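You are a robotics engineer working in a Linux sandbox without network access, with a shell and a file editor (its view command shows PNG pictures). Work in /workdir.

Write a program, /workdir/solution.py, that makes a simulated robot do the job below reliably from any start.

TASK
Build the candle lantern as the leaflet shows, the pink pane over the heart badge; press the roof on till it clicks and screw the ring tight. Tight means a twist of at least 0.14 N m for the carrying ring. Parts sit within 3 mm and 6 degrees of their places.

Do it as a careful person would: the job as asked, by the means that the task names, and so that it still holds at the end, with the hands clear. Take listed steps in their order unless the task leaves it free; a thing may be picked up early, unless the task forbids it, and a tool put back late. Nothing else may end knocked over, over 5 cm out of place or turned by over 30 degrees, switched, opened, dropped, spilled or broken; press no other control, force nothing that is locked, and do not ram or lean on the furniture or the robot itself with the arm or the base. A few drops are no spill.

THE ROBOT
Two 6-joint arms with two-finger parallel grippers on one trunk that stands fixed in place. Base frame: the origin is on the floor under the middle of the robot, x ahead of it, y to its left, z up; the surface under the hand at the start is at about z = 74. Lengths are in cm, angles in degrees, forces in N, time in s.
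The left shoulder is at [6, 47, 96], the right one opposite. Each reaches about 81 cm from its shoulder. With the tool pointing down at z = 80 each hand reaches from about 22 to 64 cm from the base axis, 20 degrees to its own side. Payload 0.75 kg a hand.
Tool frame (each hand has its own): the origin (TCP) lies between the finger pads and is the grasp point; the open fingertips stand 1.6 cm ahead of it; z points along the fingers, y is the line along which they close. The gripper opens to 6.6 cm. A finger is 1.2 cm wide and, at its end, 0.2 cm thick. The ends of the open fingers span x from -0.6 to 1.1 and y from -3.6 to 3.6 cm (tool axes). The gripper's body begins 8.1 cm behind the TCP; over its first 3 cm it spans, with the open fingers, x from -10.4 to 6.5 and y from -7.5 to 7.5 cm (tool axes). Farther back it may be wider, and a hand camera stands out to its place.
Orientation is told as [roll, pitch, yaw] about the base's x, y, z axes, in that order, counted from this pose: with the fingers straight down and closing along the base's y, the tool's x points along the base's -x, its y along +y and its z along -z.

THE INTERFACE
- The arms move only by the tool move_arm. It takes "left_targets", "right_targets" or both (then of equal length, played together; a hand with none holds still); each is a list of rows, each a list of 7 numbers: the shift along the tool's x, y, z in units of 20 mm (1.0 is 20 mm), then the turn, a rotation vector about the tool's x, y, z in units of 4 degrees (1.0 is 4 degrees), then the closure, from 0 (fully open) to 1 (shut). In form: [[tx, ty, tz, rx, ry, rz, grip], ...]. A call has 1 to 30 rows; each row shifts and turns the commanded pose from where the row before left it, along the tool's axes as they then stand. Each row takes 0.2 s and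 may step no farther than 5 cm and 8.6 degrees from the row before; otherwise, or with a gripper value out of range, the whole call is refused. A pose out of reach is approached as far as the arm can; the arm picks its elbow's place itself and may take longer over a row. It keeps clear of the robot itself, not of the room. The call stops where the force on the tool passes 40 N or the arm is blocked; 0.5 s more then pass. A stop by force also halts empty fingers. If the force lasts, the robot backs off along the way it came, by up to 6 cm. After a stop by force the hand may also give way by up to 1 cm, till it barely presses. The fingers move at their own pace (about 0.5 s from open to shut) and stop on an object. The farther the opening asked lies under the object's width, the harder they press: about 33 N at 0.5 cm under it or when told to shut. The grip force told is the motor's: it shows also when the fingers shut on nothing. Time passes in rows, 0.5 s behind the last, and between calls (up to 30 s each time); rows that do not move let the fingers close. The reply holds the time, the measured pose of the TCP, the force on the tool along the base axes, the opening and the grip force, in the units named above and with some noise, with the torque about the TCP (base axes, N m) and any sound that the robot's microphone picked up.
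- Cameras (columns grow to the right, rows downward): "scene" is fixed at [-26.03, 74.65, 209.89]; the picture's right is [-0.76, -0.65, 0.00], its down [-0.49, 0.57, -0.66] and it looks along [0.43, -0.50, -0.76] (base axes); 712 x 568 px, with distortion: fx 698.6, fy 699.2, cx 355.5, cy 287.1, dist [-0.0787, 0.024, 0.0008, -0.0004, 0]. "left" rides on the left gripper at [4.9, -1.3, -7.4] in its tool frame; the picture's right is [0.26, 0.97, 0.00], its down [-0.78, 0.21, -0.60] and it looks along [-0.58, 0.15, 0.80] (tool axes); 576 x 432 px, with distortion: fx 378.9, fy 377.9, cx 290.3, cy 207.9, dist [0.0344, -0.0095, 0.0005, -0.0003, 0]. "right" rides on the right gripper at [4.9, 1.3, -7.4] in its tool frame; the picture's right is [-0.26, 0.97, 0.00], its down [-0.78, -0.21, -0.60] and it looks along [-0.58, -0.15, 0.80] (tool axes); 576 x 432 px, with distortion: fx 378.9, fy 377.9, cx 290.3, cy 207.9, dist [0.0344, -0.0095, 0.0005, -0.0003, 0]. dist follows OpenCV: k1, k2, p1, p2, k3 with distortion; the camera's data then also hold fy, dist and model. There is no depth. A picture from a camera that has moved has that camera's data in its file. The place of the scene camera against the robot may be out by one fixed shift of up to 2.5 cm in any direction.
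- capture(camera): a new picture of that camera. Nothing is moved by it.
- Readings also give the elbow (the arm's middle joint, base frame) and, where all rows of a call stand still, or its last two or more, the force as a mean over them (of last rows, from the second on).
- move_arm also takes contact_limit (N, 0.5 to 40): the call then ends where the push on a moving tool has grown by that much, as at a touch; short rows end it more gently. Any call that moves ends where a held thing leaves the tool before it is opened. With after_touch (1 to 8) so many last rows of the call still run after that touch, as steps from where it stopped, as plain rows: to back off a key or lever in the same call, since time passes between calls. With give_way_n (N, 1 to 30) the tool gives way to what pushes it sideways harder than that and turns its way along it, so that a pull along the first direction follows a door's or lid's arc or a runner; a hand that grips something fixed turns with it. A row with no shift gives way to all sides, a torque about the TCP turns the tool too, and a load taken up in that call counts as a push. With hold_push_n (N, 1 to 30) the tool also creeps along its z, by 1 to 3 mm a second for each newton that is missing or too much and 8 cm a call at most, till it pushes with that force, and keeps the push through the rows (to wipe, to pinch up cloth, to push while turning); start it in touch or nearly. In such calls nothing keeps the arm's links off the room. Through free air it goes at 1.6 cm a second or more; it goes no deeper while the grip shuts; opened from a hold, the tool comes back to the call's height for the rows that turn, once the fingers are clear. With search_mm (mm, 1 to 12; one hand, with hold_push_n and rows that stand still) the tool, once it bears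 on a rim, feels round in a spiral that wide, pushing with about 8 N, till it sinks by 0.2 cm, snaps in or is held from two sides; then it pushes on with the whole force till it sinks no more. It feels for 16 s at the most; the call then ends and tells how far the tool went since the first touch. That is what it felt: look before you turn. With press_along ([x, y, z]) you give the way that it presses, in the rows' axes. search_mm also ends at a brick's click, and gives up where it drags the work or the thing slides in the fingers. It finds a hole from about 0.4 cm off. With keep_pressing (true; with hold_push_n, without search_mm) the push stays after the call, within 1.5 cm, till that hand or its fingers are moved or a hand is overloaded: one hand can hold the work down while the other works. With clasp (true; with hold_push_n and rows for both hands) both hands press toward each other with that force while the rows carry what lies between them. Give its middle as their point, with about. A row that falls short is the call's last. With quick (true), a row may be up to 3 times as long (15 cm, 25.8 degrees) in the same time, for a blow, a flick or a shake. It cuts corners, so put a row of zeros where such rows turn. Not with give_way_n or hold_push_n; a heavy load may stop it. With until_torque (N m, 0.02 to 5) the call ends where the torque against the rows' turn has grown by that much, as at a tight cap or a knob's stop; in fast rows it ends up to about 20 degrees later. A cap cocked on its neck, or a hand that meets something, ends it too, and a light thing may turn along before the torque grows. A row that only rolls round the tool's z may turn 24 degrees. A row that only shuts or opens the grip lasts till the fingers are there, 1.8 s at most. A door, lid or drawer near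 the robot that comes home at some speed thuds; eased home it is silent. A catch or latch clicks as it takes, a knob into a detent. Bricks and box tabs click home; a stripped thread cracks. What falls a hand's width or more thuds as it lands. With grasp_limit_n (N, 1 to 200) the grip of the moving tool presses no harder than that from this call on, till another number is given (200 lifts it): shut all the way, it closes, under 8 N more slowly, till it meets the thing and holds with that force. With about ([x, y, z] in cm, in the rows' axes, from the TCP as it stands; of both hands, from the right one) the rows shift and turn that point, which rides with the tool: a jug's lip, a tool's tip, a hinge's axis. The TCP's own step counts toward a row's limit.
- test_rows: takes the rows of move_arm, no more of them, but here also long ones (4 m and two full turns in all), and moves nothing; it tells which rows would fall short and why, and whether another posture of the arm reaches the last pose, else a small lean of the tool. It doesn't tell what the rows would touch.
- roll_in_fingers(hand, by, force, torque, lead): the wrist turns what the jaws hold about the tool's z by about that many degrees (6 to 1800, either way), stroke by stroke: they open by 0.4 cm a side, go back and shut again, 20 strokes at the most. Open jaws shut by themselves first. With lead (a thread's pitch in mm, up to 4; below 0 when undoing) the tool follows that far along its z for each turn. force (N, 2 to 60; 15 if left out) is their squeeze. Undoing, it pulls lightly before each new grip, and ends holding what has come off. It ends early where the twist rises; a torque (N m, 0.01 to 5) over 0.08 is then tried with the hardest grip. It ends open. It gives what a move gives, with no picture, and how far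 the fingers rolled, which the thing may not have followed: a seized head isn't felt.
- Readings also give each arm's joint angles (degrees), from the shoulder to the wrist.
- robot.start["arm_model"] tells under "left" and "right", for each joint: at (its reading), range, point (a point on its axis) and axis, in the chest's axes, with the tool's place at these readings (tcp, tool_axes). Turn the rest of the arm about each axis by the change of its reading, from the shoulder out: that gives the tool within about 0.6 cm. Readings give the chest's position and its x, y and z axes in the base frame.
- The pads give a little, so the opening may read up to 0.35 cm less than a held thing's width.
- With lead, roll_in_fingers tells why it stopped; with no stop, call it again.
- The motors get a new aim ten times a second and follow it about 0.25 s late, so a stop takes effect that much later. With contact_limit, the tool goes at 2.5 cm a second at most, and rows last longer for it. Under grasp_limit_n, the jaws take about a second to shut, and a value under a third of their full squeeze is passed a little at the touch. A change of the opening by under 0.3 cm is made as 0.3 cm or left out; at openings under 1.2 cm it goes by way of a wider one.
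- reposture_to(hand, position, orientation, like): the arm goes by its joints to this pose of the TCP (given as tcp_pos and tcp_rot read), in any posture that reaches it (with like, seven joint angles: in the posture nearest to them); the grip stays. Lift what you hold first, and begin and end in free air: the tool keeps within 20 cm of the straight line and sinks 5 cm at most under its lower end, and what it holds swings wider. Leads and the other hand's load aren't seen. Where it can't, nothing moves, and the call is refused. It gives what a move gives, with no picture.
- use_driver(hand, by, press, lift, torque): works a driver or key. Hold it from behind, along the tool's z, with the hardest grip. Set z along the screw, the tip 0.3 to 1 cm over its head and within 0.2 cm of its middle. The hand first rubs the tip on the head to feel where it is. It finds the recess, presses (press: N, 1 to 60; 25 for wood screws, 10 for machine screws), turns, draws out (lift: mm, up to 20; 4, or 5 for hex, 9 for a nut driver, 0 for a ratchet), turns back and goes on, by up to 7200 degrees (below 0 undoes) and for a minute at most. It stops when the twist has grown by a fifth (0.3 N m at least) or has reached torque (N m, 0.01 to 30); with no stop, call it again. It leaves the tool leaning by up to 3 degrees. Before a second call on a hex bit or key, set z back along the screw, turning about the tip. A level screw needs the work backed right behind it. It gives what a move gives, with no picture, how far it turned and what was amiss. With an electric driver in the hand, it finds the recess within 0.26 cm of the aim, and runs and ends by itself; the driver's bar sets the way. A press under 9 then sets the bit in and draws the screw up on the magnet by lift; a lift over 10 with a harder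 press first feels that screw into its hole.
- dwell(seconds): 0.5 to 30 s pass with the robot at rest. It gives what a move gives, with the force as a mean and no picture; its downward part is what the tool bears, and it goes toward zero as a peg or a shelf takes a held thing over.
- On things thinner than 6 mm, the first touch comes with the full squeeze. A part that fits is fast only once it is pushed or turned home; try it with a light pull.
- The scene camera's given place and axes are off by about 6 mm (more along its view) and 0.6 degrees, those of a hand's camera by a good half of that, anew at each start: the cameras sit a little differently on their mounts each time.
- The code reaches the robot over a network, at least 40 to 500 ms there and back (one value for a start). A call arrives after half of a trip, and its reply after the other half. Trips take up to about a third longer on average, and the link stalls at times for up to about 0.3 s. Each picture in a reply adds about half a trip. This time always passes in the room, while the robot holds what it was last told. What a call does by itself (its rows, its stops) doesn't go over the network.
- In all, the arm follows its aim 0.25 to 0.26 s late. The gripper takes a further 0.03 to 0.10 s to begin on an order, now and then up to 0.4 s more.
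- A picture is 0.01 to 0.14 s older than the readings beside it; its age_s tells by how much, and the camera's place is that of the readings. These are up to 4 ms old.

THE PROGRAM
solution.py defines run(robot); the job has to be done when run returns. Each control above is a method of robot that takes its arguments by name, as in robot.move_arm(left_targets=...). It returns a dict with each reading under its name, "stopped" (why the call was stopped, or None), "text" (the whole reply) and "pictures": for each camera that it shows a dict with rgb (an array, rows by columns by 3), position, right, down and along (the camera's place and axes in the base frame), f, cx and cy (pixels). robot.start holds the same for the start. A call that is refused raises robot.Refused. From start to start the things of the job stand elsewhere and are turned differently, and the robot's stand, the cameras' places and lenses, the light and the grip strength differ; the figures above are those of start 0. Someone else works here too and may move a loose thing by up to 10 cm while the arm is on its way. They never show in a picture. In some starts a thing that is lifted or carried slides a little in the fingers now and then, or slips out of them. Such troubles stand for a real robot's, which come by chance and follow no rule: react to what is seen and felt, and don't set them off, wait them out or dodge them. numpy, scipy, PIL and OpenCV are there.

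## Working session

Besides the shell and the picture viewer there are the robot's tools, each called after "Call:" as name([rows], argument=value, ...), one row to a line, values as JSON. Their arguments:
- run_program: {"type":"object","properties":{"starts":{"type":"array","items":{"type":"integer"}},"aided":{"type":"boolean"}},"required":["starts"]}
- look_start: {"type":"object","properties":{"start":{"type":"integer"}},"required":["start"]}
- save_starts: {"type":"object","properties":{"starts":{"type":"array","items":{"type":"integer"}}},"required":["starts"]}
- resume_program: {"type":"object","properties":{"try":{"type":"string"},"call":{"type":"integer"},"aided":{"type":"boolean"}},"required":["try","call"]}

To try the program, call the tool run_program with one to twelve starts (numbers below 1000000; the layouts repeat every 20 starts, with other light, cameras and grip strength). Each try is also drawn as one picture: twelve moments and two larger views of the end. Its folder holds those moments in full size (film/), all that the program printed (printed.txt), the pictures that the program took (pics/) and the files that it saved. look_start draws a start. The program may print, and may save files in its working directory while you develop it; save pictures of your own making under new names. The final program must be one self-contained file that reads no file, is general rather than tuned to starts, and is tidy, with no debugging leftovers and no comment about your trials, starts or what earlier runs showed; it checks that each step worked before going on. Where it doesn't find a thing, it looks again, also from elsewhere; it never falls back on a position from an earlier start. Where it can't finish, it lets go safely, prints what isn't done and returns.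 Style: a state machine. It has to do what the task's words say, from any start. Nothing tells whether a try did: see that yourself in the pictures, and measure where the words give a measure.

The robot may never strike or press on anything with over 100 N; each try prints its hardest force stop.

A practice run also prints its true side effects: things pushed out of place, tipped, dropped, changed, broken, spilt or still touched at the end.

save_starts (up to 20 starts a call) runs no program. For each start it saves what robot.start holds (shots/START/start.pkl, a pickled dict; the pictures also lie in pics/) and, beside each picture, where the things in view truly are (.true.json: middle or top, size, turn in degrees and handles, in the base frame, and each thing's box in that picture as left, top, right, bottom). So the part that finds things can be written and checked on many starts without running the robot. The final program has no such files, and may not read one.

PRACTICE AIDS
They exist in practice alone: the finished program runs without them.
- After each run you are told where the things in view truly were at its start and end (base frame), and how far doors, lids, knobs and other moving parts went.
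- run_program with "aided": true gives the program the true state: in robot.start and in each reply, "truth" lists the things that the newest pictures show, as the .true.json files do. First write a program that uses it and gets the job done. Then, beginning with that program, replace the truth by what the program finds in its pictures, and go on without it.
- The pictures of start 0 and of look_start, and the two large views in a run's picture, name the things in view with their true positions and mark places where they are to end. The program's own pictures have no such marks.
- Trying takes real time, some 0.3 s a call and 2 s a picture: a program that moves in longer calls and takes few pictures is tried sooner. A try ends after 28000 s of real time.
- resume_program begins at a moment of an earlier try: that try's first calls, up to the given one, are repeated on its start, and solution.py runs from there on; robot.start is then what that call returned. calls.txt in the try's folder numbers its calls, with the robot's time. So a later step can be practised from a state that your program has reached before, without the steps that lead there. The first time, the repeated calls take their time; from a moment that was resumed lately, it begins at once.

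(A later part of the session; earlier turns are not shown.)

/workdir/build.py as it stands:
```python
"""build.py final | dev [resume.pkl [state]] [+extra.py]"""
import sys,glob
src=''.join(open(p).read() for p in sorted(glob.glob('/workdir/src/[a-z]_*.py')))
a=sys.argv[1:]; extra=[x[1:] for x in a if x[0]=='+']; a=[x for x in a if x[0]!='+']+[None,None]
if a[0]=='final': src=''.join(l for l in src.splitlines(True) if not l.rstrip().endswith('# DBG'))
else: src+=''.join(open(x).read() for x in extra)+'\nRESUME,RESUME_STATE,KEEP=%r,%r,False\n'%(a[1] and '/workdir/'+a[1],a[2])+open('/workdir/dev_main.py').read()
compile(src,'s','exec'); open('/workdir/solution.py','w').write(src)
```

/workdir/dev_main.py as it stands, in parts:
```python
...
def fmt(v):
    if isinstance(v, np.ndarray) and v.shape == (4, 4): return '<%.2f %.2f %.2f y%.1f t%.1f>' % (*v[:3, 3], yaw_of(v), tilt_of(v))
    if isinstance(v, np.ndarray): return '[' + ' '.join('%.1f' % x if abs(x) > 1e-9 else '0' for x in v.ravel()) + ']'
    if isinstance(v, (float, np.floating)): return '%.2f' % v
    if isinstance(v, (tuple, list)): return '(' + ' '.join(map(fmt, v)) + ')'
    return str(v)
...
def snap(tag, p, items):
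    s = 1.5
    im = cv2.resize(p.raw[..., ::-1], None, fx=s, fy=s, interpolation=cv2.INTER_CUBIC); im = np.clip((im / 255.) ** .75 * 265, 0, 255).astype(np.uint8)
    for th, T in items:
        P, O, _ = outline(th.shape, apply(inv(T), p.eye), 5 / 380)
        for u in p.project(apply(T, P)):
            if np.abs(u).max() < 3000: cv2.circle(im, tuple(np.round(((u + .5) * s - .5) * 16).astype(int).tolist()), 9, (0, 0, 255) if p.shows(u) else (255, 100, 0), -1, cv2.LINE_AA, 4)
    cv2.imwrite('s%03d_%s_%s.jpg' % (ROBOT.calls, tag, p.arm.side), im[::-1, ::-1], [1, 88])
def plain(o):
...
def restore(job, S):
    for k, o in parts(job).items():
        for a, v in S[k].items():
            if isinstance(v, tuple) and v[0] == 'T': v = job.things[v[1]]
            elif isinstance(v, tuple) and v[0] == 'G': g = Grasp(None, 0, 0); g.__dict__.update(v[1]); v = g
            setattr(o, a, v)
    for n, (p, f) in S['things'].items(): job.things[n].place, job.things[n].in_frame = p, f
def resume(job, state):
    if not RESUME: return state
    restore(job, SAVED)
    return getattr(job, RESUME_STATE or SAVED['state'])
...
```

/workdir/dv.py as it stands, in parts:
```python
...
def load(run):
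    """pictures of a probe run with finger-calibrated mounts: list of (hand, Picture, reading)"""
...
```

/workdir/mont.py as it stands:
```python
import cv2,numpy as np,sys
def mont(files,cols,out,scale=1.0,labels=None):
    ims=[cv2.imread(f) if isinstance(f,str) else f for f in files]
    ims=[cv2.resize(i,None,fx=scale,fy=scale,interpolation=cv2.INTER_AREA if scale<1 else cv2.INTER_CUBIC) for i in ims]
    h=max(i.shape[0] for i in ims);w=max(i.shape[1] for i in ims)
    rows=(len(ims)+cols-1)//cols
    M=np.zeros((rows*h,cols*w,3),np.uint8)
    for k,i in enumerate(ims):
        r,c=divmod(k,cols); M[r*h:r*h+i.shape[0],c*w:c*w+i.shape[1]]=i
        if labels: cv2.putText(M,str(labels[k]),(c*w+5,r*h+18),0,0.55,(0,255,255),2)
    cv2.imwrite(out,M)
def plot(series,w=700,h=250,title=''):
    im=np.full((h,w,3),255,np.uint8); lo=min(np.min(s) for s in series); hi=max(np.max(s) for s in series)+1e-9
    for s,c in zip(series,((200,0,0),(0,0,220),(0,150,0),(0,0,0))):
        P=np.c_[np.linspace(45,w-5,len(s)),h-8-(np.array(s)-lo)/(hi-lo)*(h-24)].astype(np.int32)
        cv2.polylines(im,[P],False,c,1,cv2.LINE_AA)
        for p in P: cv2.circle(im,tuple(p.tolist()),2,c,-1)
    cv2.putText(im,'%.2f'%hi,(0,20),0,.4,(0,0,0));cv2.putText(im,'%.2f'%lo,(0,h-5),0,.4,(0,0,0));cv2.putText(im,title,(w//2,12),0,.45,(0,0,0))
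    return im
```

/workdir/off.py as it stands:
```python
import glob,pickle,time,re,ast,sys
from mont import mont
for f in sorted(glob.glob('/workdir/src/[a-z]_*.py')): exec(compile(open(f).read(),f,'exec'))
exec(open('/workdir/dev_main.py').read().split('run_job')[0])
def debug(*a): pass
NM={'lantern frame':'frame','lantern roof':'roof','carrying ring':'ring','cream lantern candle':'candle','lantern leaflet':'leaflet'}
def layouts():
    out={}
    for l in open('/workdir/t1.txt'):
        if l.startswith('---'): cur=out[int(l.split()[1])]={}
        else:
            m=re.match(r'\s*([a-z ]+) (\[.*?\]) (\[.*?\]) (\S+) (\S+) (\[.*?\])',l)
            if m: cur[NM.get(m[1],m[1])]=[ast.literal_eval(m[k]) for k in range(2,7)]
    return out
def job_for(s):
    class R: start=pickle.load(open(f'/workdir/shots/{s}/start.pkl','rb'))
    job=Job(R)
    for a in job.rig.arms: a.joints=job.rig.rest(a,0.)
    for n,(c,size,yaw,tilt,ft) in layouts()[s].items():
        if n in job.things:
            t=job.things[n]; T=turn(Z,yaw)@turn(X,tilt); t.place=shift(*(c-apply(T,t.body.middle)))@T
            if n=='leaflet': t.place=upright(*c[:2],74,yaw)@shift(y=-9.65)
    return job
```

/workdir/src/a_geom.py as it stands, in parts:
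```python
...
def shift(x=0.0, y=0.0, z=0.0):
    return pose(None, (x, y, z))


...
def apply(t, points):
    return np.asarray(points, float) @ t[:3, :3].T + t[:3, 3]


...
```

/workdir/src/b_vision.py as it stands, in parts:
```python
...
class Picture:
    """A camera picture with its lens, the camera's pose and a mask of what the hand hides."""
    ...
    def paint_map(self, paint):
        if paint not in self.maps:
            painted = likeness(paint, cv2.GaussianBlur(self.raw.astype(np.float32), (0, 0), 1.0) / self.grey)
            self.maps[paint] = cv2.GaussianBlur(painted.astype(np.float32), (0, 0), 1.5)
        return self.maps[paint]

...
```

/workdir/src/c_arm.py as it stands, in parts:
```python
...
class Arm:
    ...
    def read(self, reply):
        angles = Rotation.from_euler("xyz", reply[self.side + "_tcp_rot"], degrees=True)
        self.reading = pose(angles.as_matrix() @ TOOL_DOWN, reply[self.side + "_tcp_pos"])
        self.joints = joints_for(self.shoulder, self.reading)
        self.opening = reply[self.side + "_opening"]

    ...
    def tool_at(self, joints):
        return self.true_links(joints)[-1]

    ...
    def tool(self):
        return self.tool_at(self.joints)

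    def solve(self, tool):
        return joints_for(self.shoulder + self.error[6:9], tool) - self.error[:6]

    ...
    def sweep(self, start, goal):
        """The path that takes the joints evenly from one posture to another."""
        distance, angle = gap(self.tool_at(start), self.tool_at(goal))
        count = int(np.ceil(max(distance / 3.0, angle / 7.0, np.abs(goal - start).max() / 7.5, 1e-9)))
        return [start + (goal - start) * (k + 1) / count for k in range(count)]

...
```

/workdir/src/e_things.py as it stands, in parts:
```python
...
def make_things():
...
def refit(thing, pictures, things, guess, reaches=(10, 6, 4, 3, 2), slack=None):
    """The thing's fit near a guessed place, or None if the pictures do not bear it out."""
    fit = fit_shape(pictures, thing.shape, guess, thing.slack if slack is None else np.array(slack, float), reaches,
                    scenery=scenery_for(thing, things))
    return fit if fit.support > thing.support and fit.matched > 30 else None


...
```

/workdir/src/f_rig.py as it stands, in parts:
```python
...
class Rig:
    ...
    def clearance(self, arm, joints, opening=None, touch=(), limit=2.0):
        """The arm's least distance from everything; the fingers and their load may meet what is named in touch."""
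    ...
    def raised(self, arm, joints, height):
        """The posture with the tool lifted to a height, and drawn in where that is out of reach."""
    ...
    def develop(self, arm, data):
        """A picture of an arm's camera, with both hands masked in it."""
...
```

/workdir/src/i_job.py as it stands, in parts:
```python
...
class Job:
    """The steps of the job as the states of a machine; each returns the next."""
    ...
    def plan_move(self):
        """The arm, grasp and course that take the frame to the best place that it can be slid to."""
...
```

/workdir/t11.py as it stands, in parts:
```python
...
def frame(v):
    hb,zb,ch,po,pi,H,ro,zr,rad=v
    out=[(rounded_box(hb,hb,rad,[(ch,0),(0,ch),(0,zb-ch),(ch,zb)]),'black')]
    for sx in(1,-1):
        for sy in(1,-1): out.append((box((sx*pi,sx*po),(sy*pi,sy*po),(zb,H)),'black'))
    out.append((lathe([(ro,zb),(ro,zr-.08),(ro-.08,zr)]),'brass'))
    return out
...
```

Call:
run_program(starts=[0,5,13])

```text
start 0: the program ran to its end; ended at 201 s after 86 calls; force stops 0; side effects: lantern pane is still touched; picture: runs/010_start0/film.png
truly, at the start (base frame, cm): lantern frame middle [36.9, 5.3, 79.9], turned -138.0 degrees; cream lantern candle middle [30.0, -27.0, 78.1], turned -127.0 degrees; pink pane middle [45.1, 24.0, 80.3], turned -76.0 degrees; yellow pane middle [35.4, 21.6, 80.3], turned -76.0 degrees; blue pane middle [50.0, 25.2, 80.3], turned -76.0 degrees; green pane middle [40.3, 22.8, 80.3], turned -76.0 degrees; lantern roof middle [47.1, -24.9, 78.1], turned -158.0 degrees; carrying ring middle [41.0, -12.3, 75.9], turned 157.0 degrees; roof board middle [38.1, -17.2, 75.0], turned -71.0 degrees; pane board middle [42.7, 23.4, 75.5], turned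 -76.0 degrees
truly, at the end (base frame, cm): lantern frame middle [28.2, -1.2, 79.9], turned -125.0 degrees; cream lantern candle middle [30.0, -27.0, 78.1], turned -127.0 degrees; pink pane middle [24.9, 0.8, 91.6], turned -123.0 degrees; yellow pane middle [35.4, 21.6, 80.3], turned -76.0 degrees; blue pane middle [50.0, 25.2, 80.3], turned -76.0 degrees; green pane middle [40.3, 22.8, 80.3], turned -76.0 degrees; lantern roof middle [47.1, -24.9, 78.1], turned -158.0 degrees; carrying ring middle [41.0, -12.3, 75.9], turned 157.0 degrees; roof board middle [38.1, -17.2, 75.0], turned -71.0 degrees; pane board middle [42.7, 23.4, 75.5], turned -76.0 degrees; lantern leaflet middle [70.6, 11.3, 87.3], turned -77.0 degrees
t_pane
    hands.watch(arm, point, [facing - 30, facing + 30], (0.4, 0.2, 0.4, 1.0, 4.0, 1.0))
    ~~~~~~~~~~~^^^^^^^^^^^^^^^^^^^^^^^^^^^^^^^^^^^^^^^^^^^^^^^^^^^^^^^^^^^^^^^^^^^^^^^^
  File "solution.py", line 1409, in watch
    return self.eyes.gauge(arm, pictures, np.array(slack, float))
           ~~~~~~~~~~~~~~~^^^^^^^^^^^^^^^^^^^^^^^^^^^^^^^^^^^^^^^
  File "solution.py", line 1287, in gauge
    raise Setback("the frame is not where it was")
<run_path>.Setback: the frame is not where it was

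calls 86 t 200

start 5: the program ran to its end; ended at 306 s after 148 calls; force stops 0; side effects: lantern pane is still touched; picture: runs/010_start5/film.png
truly, at the start (base frame, cm): lantern frame middle [54.6, -2.2, 79.9], turned -50.0 degrees; cream lantern candle middle [40.4, -16.3, 78.1], turned 54.0 degrees; pink pane middle [41.4, 22.4, 80.3], turned -110.0 degrees; yellow pane middle [32.0, 25.7, 80.3], turned -110.0 degrees; blue pane middle [46.1, 20.7, 80.3], turned -110.0 degrees; green pane middle [36.7, 24.0, 80.3], turned -110.0 degrees; lantern roof middle [50.7, -30.2, 78.3], turned -142.0 degrees; carrying ring middle [35.6, -30.0, 75.6], turned -163.0 degrees; pane board middle [39.1, 23.2, 75.5], turned -110.0 degrees; roof board middle [45.1, -24.0, 75.0], turned -105.0 degrees
truly, at the end (base frame, cm): lantern frame middle [34.0, -1.0, 79.9], turned -20.0 degrees; cream lantern candle middle [40.4, -16.3, 78.1], turned 54.0 degrees; pink pane middle [32.7, -4.6, 80.6], turned 160.0 degrees; yellow pane middle [37.8, -2.2, 80.6], turned 70.0 degrees; blue pane middle [46.0, 20.8, 83.8], turned -109.0 degrees; green pane middle [36.5, 24.1, 80.3], turned -109.0 degrees; lantern roof middle [50.7, -30.2, 78.3], turned -142.0 degrees; carrying ring middle [35.6, -30.0, 75.6], turned -163.0 degrees; pane board middle [38.9, 23.3, 75.5], turned -109.0 degrees; roof board middle [45.1, -24.0, 75.0], turned -105.0 degrees; lantern leaflet middle [77.0, -8.5, 87.3], turned -90.0 degrees
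"solution.py", line 1637, in run
    try: run_job(ROBOT)
         ~~~~~~~^^^^^^^
  File "solution.py", line 1567, in run
    state = state()
  File "solution.py", line 1541, in fit_pane
    self.rig.travel(arm, arm.solve(shift(z=mouth + 1.5) @ seat @ inv(arm.hold)))
    ~~~~~~~~~~~~~~~^^^^^^^^^^^^^^^^^^^^^^^^^^^^^^^^^^^^^^^^^^^^^^^^^^^^^^^^^^^^^
  File "solution.py", line 996, in travel
    raise Setback(f"the {arm.side} arm finds no free way")
<run_path>.Setback: the left arm finds no free way

calls 148 t 306

start 13: the program ran to its end; ended at 120 s after 45 calls; force stops 0; side effects: none; picture: runs/010_start13/film.png
truly, at the start (base frame, cm): lantern frame middle [47.7, 2.7, 79.9], turned 82.0 degrees; cream lantern candle middle [44.4, -12.3, 78.1], turned 131.0 degrees; pink pane middle [47.7, 20.9, 80.3], turned -104.0 degrees; yellow pane middle [38.0, 23.3, 80.3], turned -104.0 degrees; blue pane middle [52.6, 19.7, 80.3], turned -104.0 degrees; green pane middle [42.9, 22.1, 80.3], turned -104.0 degrees; lantern roof middle [46.1, -29.1, 78.2], turned 102.0 degrees; carrying ring middle [53.3, -9.2, 75.3], turned -28.0 degrees; pane board middle [45.3, 21.5, 75.5], turned -104.0 degrees; roof board middle [43.6, -19.9, 75.0], turned -82.0 degrees
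truly, at the end (base frame, cm): lantern frame middle [47.7, 2.7, 79.9], turned 82.0 degrees; cream lantern candle middle [44.4, -12.3, 78.1], turned 131.0 degrees; pink pane middle [47.7, 20.9, 80.3], turned -104.0 degrees; yellow pane middle [38.0, 23.3, 80.3], turned -104.0 degrees; blue pane middle [52.6, 19.7, 80.3], turned -104.0 degrees; green pane middle [42.9, 22.1, 80.3], turned -104.0 degrees; lantern roof middle [46.1, -29.1, 78.2], turned 102.0 degrees; carrying ring middle [53.3, -9.2, 75.3], turned -28.0 degrees; pane board middle [45.3, 21.5, 75.5], turned -104.0 degrees; roof board middle [43.6, -19.9, 75.0], turned -82.0 degrees
e()
  File "solution.py", line 1518, in bring_frame
    self.hands.take(arm, self.frame, grasp)
    ~~~~~~~~~~~~~~~^^^^^^^^^^^^^^^^^^^^^^^^
  File "solution.py", line 1358, in take
    rig.travel(arm, arm.solve(thing.place @ grasp.tool @ shift(z=-self.APPROACH)))
    ~~~~~~~~~~^^^^^^^^^^^^^^^^^^^^^^^^^^^^^^^^^^^^^^^^^^^^^^^^^^^^^^^^^^^^^^^^^^^^
  File "solution.py", line 996, in travel
    raise Setback(f"the {arm.side} arm finds no free way")
<run_path>.Setback: the right arm finds no free way

calls 45 t 120
```

```bash
cd /workdir; grep -v "^ \|^Trace\|^$" runs/010_start5/dbg.txt | cut -c1-190; echo; grep -v "^ \|^Trace\|^$" runs/010_start0/dbg.txt | sed -n '14,$p' | cut -c1-190
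```

```text
0 0s == STATE survey
20 36s anchor left 239 0.93 0.20
20 36s anchor right 239 0.93 1.12
22 48s sight left (404 0.95) 0.36 True
24 52s sight left (361 0.91) 0.74 True
26 58s sight left (309 0.80) 0.14 True
28 61s sight left (305 0.92) 0.70 True
31 72s sight right (388 0.92) 0.55 True
33 75s sight right (337 0.89) 0.51 True
35 81s sight right (348 0.87) 1.59 True
37 85s sight right (287 0.87) 3.79 True
38 91s == STATE bring_frame
38 91s chosen frame 16.35 <-3.91 -3.91 5.50 y0.0 t145.0> 1.18
38 91s move left <54.40 -1.97 74.00 y-50.1 t0.0> <32.50 -1.00 74.00 y-20.1 t0.0> 56.56
41 102s last look frame (0.76 351 [-0.6 -0.2 0.1 0.0 0.0 0.0])
45 108s closed 1.19 1.18 [0.1 -0.3 0.6 -0.0 -0.2 0.3]
52 125s sight left (348 0.83) 0.18 True
54 128s sight left (366 0.93) 1.72 True
56 134s sight left (285 0.74) 0.58 True
59 142s sight right (400 0.91) 0.99 True
61 146s sight right (321 0.86) 0.65 True
63 152s sight right (337 0.84) 1.96 True
64 156s == STATE fit_pane
69 164s inspect pink pane 2 (0.98 190 <41.19 22.47 75.29 y70.7 t0.8>)
69 164s chosen pink pane 3.60 <0.00 0.00 8.80 y0.0 t160.0> 0.30
72 169s last look pink pane (0.75 94 [-2.6 0.7 -0.3 0.6 1.9 0.0])
76 175s closed 0.18 0.30 [0.1 -0.9 0.6 -0.2 -0.1 -0.1]
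85 190s gauge right 225 0.87 [-0.2 0.2 -1.2 0.1 -0.0 0.1] (133 0.97 [1.5 1.2 -1.2 -0.1 -0.7 0.2])
85 190s gauge right 236 0.87 [-1.2 0.4 -1.4 0.0 0.0 0.4] (130 0.96 [0.8 1.4 -1.1 -0.0 -0.8 -0.2])
85 190s gauge left 139 1.00 [-0.5 -0.7 0.3 -0.1 0.1 0.1] None
85 190s gauged [0.9 0.6 -0.6 -0.1 -0.7 -0.0] [0.7 1.0 1.0 0.7 0.5 0.8]
88 195s hover [-0.0 0.3 1.7]
89 197s sunk [2.9 -4.0 -0.0]
92 201s hover [-0.4 0.5 3.2]
93 204s sunk [0.7 1.2 -8.6]
95 209s seated -0.16
97 212s == STATE fit_pane
102 222s inspect yellow pane 2 (0.97 191 <31.67 25.78 75.31 y70.8 t0.6>)
102 222s chosen yellow pane 6.19 <0.00 0.00 8.80 y0.0 t150.0> 0.30
105 227s last look yellow pane (0.62 80 [-0.6 -0.1 -0.3 0.3 0.6 0.1])
109 233s closed 0.18 0.30 [0.0 -0.4 0.8 -0.1 0.0 0.2]
121 260s gauge right 235 0.89 [-0.9 -1.1 -0.2 0.1 -0.2 0.6] (163 0.93 [-2.0 -6.7 -4.9 -4.5 1.3 -0.3])
121 260s gauge right 216 0.91 [-0.2 -0.7 -0.3 0.2 -0.1 0.7] (136 0.99 [-1.4 -6.5 -5.1 -4.4 1.7 -0.4])
121 260s gauge left 0 0.00 [0 0 0 0 0 0] None
121 260s gauged [-2.1 -6.5 -4.7 -4.3 1.4 -0.2] [1.0 0.5 0.9 0.4 0.6 0.8]
125 266s hover [0.4 0.5 3.3]
126 268s sunk [2.9 4.1 0.1]
131 275s hover [0.8 0.1 2.1]
132 277s sunk [1.3 0.1 -7.8]
134 283s seated -0.17
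136 286s == STATE fit_pane
141 295s inspect blue pane 2 (1.00 195 <45.78 20.88 75.17 y70.8 t0.0>)
141 295s chosen blue pane 4.47 <0.00 0.00 8.80 y0.0 t180.0> 0.30
144 300s last look blue pane (0.80 101 [-3.0 1.4 -0.1 0.3 2.0 0.0])
147 304s closed 0.18 0.30 [1.2 -1.4 0.4 -0.3 -0.5 0.1]
148 306s Traceback (most recent call last):
<run_path>.Setback: the left arm finds no free way

38 92s == STATE bring_frame
38 92s chosen frame 15.64 <3.91 3.91 5.50 y-90.0 t145.0> 1.18
38 92s move right <37.32 5.56 74.00 y-137.5 t0.0> <28.00 -1.00 74.00 y-122.5 t0.0> 55.25
41 106s last look frame (0.71 336 [0.8 1.5 0.0 -0.2 -0.1 0.4])
47 116s closed 1.18 1.18 [-0.0 0.1 0.3 0.1 0.1 -0.0]
54 132s sight right (321 0.81) 0.35 True
56 135s sight right (284 0.75) 1.10 True
58 141s sight right (300 0.78) 1.65 True
61 150s sight left (246 0.57) 4.47 True
63 153s sight left (316 0.80) 2.43 True
65 159s sight left (228 0.61) 4.48 True
66 164s == STATE fit_pane
71 172s inspect pink pane 2 (0.94 211 <45.73 24.11 75.22 y104.3 t0.7>)
71 172s chosen pink pane 1.00 <0.00 0.00 8.80 y180.0 t170.0> 0.30
74 178s last look pink pane (0.62 103 [-0.8 0.9 -0.7 -0.4 0.1 0.1])
77 183s closed 0.18 0.30 [1.4 -0.2 -0.9 0.2 -0.0 -0.1]
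86 200s gauge right 269 0.92 [0.1 0.1 -0.2 -0.1 -0.0 0.2] (127 0.98 [-3.0 -0.4 -0.0 0.3 -0.1 0.9])
86 200s Traceback (most recent call last):
<run_path>.Setback: the frame is not where it was
```

```bash
cd /workdir && ls runs/010_start5/*.jpg runs/010_start0/*.jpg | xargs -n1 basename | tr '\n' ' '; python -c "
from mont import *
a='runs/010_start5/';b='runs/010_start0/'
import glob
mont([a+'s072_take_left.jpg',a+'s144_take_left.jpg',a+'s085_gauge_left.jpg',a+'s121_gauge_right.jpg',b+'s086_gauge_right.jpg',sorted(glob.glob(b+'pics/*right.png'))[-1]],3,'v/a.png',.62)"
```

```text
s041_take_right.jpg s074_take_left.jpg s086_gauge_right.jpg s041_take_left.jpg s072_take_left.jpg s085_gauge_left.jpg s085_gauge_right.jpg s105_take_left.jpg s121_gauge_left.jpg s121_gauge_right.jpg s144_take_left.jpg 
```

View /workdir/v/a.png

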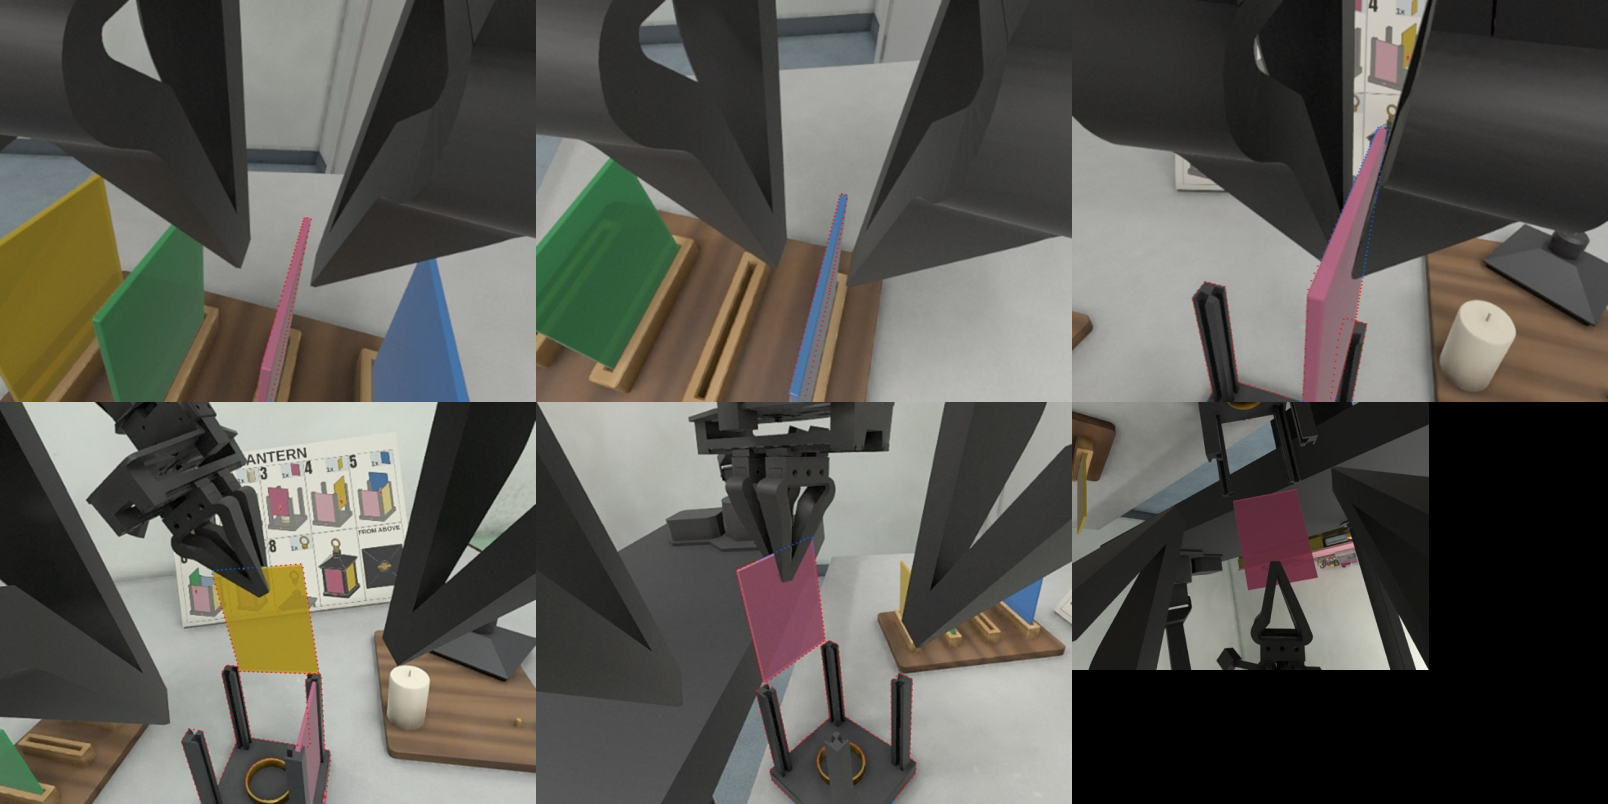

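```bash
cd /workdir && ls runs/010_start5/pics | sed -n '30,40p' | tr '\n' ' '; ls runs/010_start5/*.pkl | tr '\n' ' '; python - <<'E'
s=open('dev_main.py').read()
s=s.replace('''    cv2.imwrite('s%03d_%s_%s.jpg' % (ROBOT.calls, tag, p.arm.side), im[::-1, ::-1], [1, 88])''','''    k = 0
    while os.path.exists('s%03d%s_%s.jpg' % (ROBOT.calls, 'abcdefghij'[k], tag)): k += 1
    name = 's%03d%s_%s' % (ROBOT.calls, 'abcdefghij'[k], tag)
    cv2.imwrite(name + '.jpg', im[::-1, ::-1], [1, 88])
    pickle.dump(({q: v for q, v in p.__dict__.items() if q not in ('arm', 'maps')}, [(t.name, T) for t, T in items], {n: t.place for n, t in JOB.things.items()}), open(name + '.pkl', 'wb'))''')
s=s.replace('''def resume(job, state):
''','''def resume(job, state):
    global JOB; JOB = job
''')
open('dev_main.py','w').write(s)
E
cat >> off.py <<'E'
def load_snap(f):
    d,items,places=pickle.load(open(f,'rb')); p=Picture.__new__(Picture); p.__dict__.update(d); p.maps={}
    th=make_things()
    for n,T in places.items(): th[n].place=T
    return p,th,dict(items)
def load_state(f):
    S=pickle.load(open(f,'rb'))
    class R: start=S['start']
    job=Job(R); restore(job,S); return job
def load_pic(f):
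    import json
    d=json.load(open(f[:-4]+'.json')); d['rgb']=cv2.imread(f)[...,::-1].copy(); return d
import dv
draw,crop=dv.draw,dv.crop
E
cat runs/010_start5/pics/$(ls runs/010_start5/pics | sed -n '31p')
```

```text
036_left.png 040_right.json 040_right.png 043_right.json 043_right.png 046_right.json 046_right.png 048_right.json 048_right.png 054_left.json 054_left.png runs/010_start5/state_136.pkl runs/010_start5/state_38.pkl runs/010_start5/state_64.pkl runs/010_start5/state_97.pkl {"position": [37.82, -11.61, 99.28], "right": [-0.5363, 0.8435, 0.0287], "down": [0.5304, 0.3103, 0.7889], "along": [0.6565, 0.4383, -0.6138], "f": 378.9, "cx": 290.3, "cy": 207.9, "fy": 377.9, "dist": [0.0344, -0.0095, 0.0005, -0.0003, 0], "model": "radial", "age_s": 0.023}
```

```bash
cd /workdir && ls runs/010_start5/pics/*png | xargs -n1 basename | tr '\n' ' '; cat > p2.py <<'E'
from off import *
import glob
job=load_state('runs/010_start5/state_136.pkl'); fs=sorted(glob.glob('runs/010_start5/pics/*left.png'))[-3:]
ps=[]
for f,op in zip(fs,(6.59,6.59,2.0)):
    job.left.opening=op; ps.append(job.rig.develop(job.left,load_pic(f)))
t=job.things['blue pane']; f=refit(t,ps[:2],job.things,t.place,(8,5,4,3,3)); print(fmt(f.place),f.support)
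g=refit(t,ps[2:],job.things,f.place,(14,10,6,4),(0.2, 0.2, 0.15, 1.0, 1.0, 1.5)); print(fmt(g.place),g.support)
h=refit(t,ps,job.things,f.place,(10,6,4,3)); print(fmt(h.place),h.support)
p=ps[2]; ims=[crop(draw(p,[(t.shape,T)],3),p,apply(T,(0,0,8)),3,330)[:,170:500] for T in(f.place,g.place,h.place)]
m=cv2.resize((p.paint_map('blue')*255).astype(np.uint8),None,fx=3,fy=3); ims.append(crop(cv2.cvtColor(m,8),p,apply(f.place,(0,0,8)),3,330)[:,170:500])
mont(ims,4,'v/a.png')
E
python p2.py
```

```text
000_left.png 000_right.png 000_scene.png 005_left.png 008_left.png 010_left.png 013_left.png 017_right.png 019_right.png 022_right.png 024_right.png 029_left.png 031_left.png 034_left.png 036_left.png 040_right.png 043_right.png 046_right.png 048_right.png 054_left.png 068_left.png 071_left.png 073_left.png 077_right.png 079_right.png 082_right.png 087_left.png 089_left.png 093_left.png 105_right.png 107_right.png 108_left.png 125_left.png 128_left.png 131_left.png 146_right.png 148_right.png 149_left.png 169_left.png 172_left.png 175_left.png <45.77 20.88 75.17 y70.8 t0.0> 1.0
<45.48 21.02 75.15 y70.8 t2.1> 0.8015873015873016
<45.69 20.90 75.13 y70.7 t0.7> 0.8913043478260869
```

View /workdir/v/a.png

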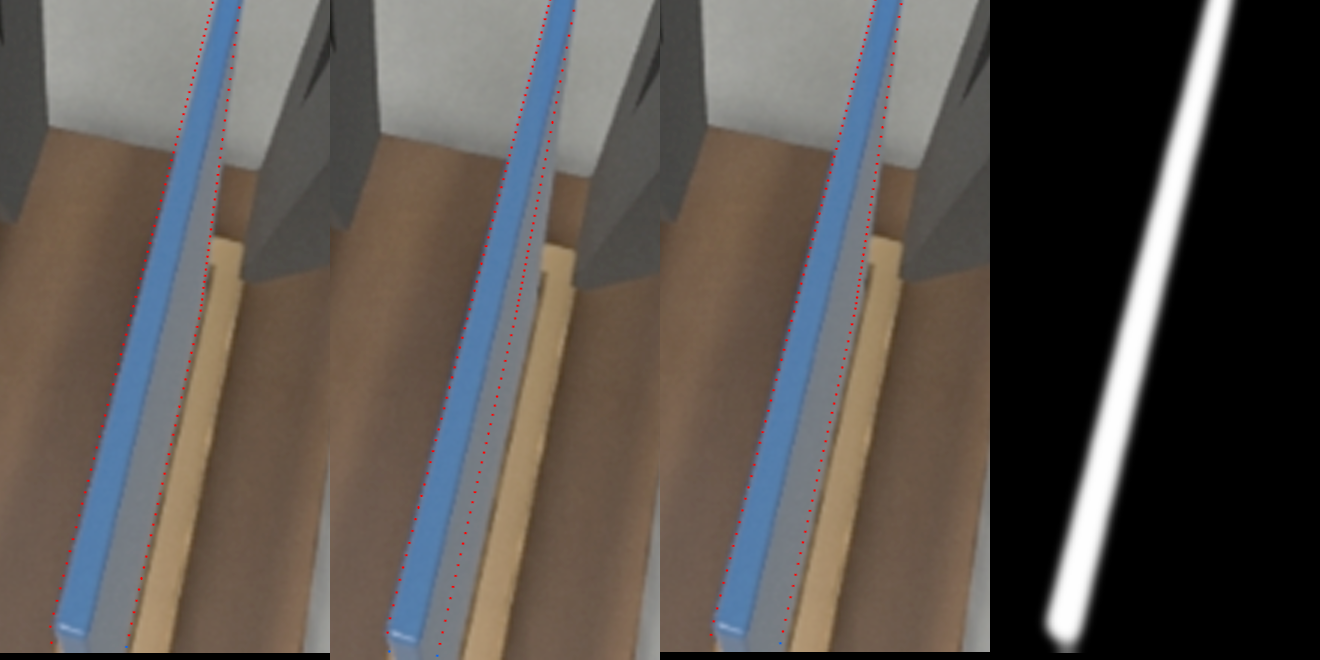

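```bash
cd /workdir && ls runs/010_start13/*.pkl; cat > p2.py <<'E'
from off import *
job=load_state(glob.glob('runs/010_start13/state_*.pkl')[0])
for n,t in job.things.items(): print(n,t.place is not None and fmt(t.place),end='; ')
arm,g,course=job.plan_move(); arm.opening=g.opening
goal=arm.solve(job.frame.place@g.tool@shift(z=-5)); rig=job.rig
print(arm.side,fmt(g.tool),goal,rig.clearance(arm,goal))
for h in(4,8,13,19):
    d=rig.raised(arm,goal,arm.tool_at(goal)[2,3]+h); print(h,d,[round(rig.clearance(arm,j),1) for j in arm.sweep(d,goal)],[round(rig.clearance(arm,j),1) for j in arm.sweep(arm.joints,d)])
E
python p2.py
```

```text
runs/010_start13/state_44.pkl
frame <47.86 2.80 74.00 y82.1 t0.0>; roof <46.31 -28.27 75.21 y11.4 t12.2>; ring <54.74 -7.04 75.01 y-28.1 t87.4>; candle <44.66 -12.11 75.20 y0.8 t0.8>; pink pane <48.06 20.90 75.32 y75.7 t0.4>; yellow pane <38.32 23.42 75.22 y76.1 t1.0>; blue pane <52.82 19.67 75.29 y75.4 t0.9>; green pane <43.21 22.20 75.28 y76.1 t0.4>; pane board <45.67 21.55 74.07 y76.0 t0.6>; roof board <43.84 -19.81 74.02 y98.0 t0.4>; leaflet <64.80 2.40 74.00 y-84.0 t0.0>; right <-3.91 3.91 5.50 y-90.0 t145.0> [ 65.74  48.19  65.13 -42.42  61.35  87.78] 1.0119999999999965
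4 [ 65.74  44.91  63.25 -40.84  65.42  84.26] [0.9, 1.0] [2.0, 2.0, 2.0, 2.0, 2.0, 2.0, 2.0, 2.0, 2.0, 2.0, 2.0, 2.0, 2.0, 2.0, 2.0, 1.0]
8 [ 65.74  42.41  60.   -39.45  70.06  80.59] [1.6, 0.9, 1.0] [2.0, 2.0, 2.0, 2.0, 2.0, 2.0, 2.0, 2.0, 2.0, 2.0, 2.0, 2.0, 2.0, 2.0, 2.0]
13 [ 65.74  40.59  53.65 -38.07  76.77  75.72] [2.0, 2.0, 1.5, 0.7, 1.0] [2.0, 2.0, 2.0, 2.0, 2.0, 2.0, 2.0, 2.0, 2.0, 2.0, 2.0, 2.0, 2.0, 2.0]
19 [ 65.74  41.33  40.84 -37.11  86.83  68.96] [2.0, 2.0, 2.0, 2.0, 1.5, 0.5, 1.0] [2.0, 2.0, 2.0, 2.0, 2.0, 2.0, 2.0, 2.0, 2.0, 2.0, 2.0, 2.0, 2.0, 2.0]
```

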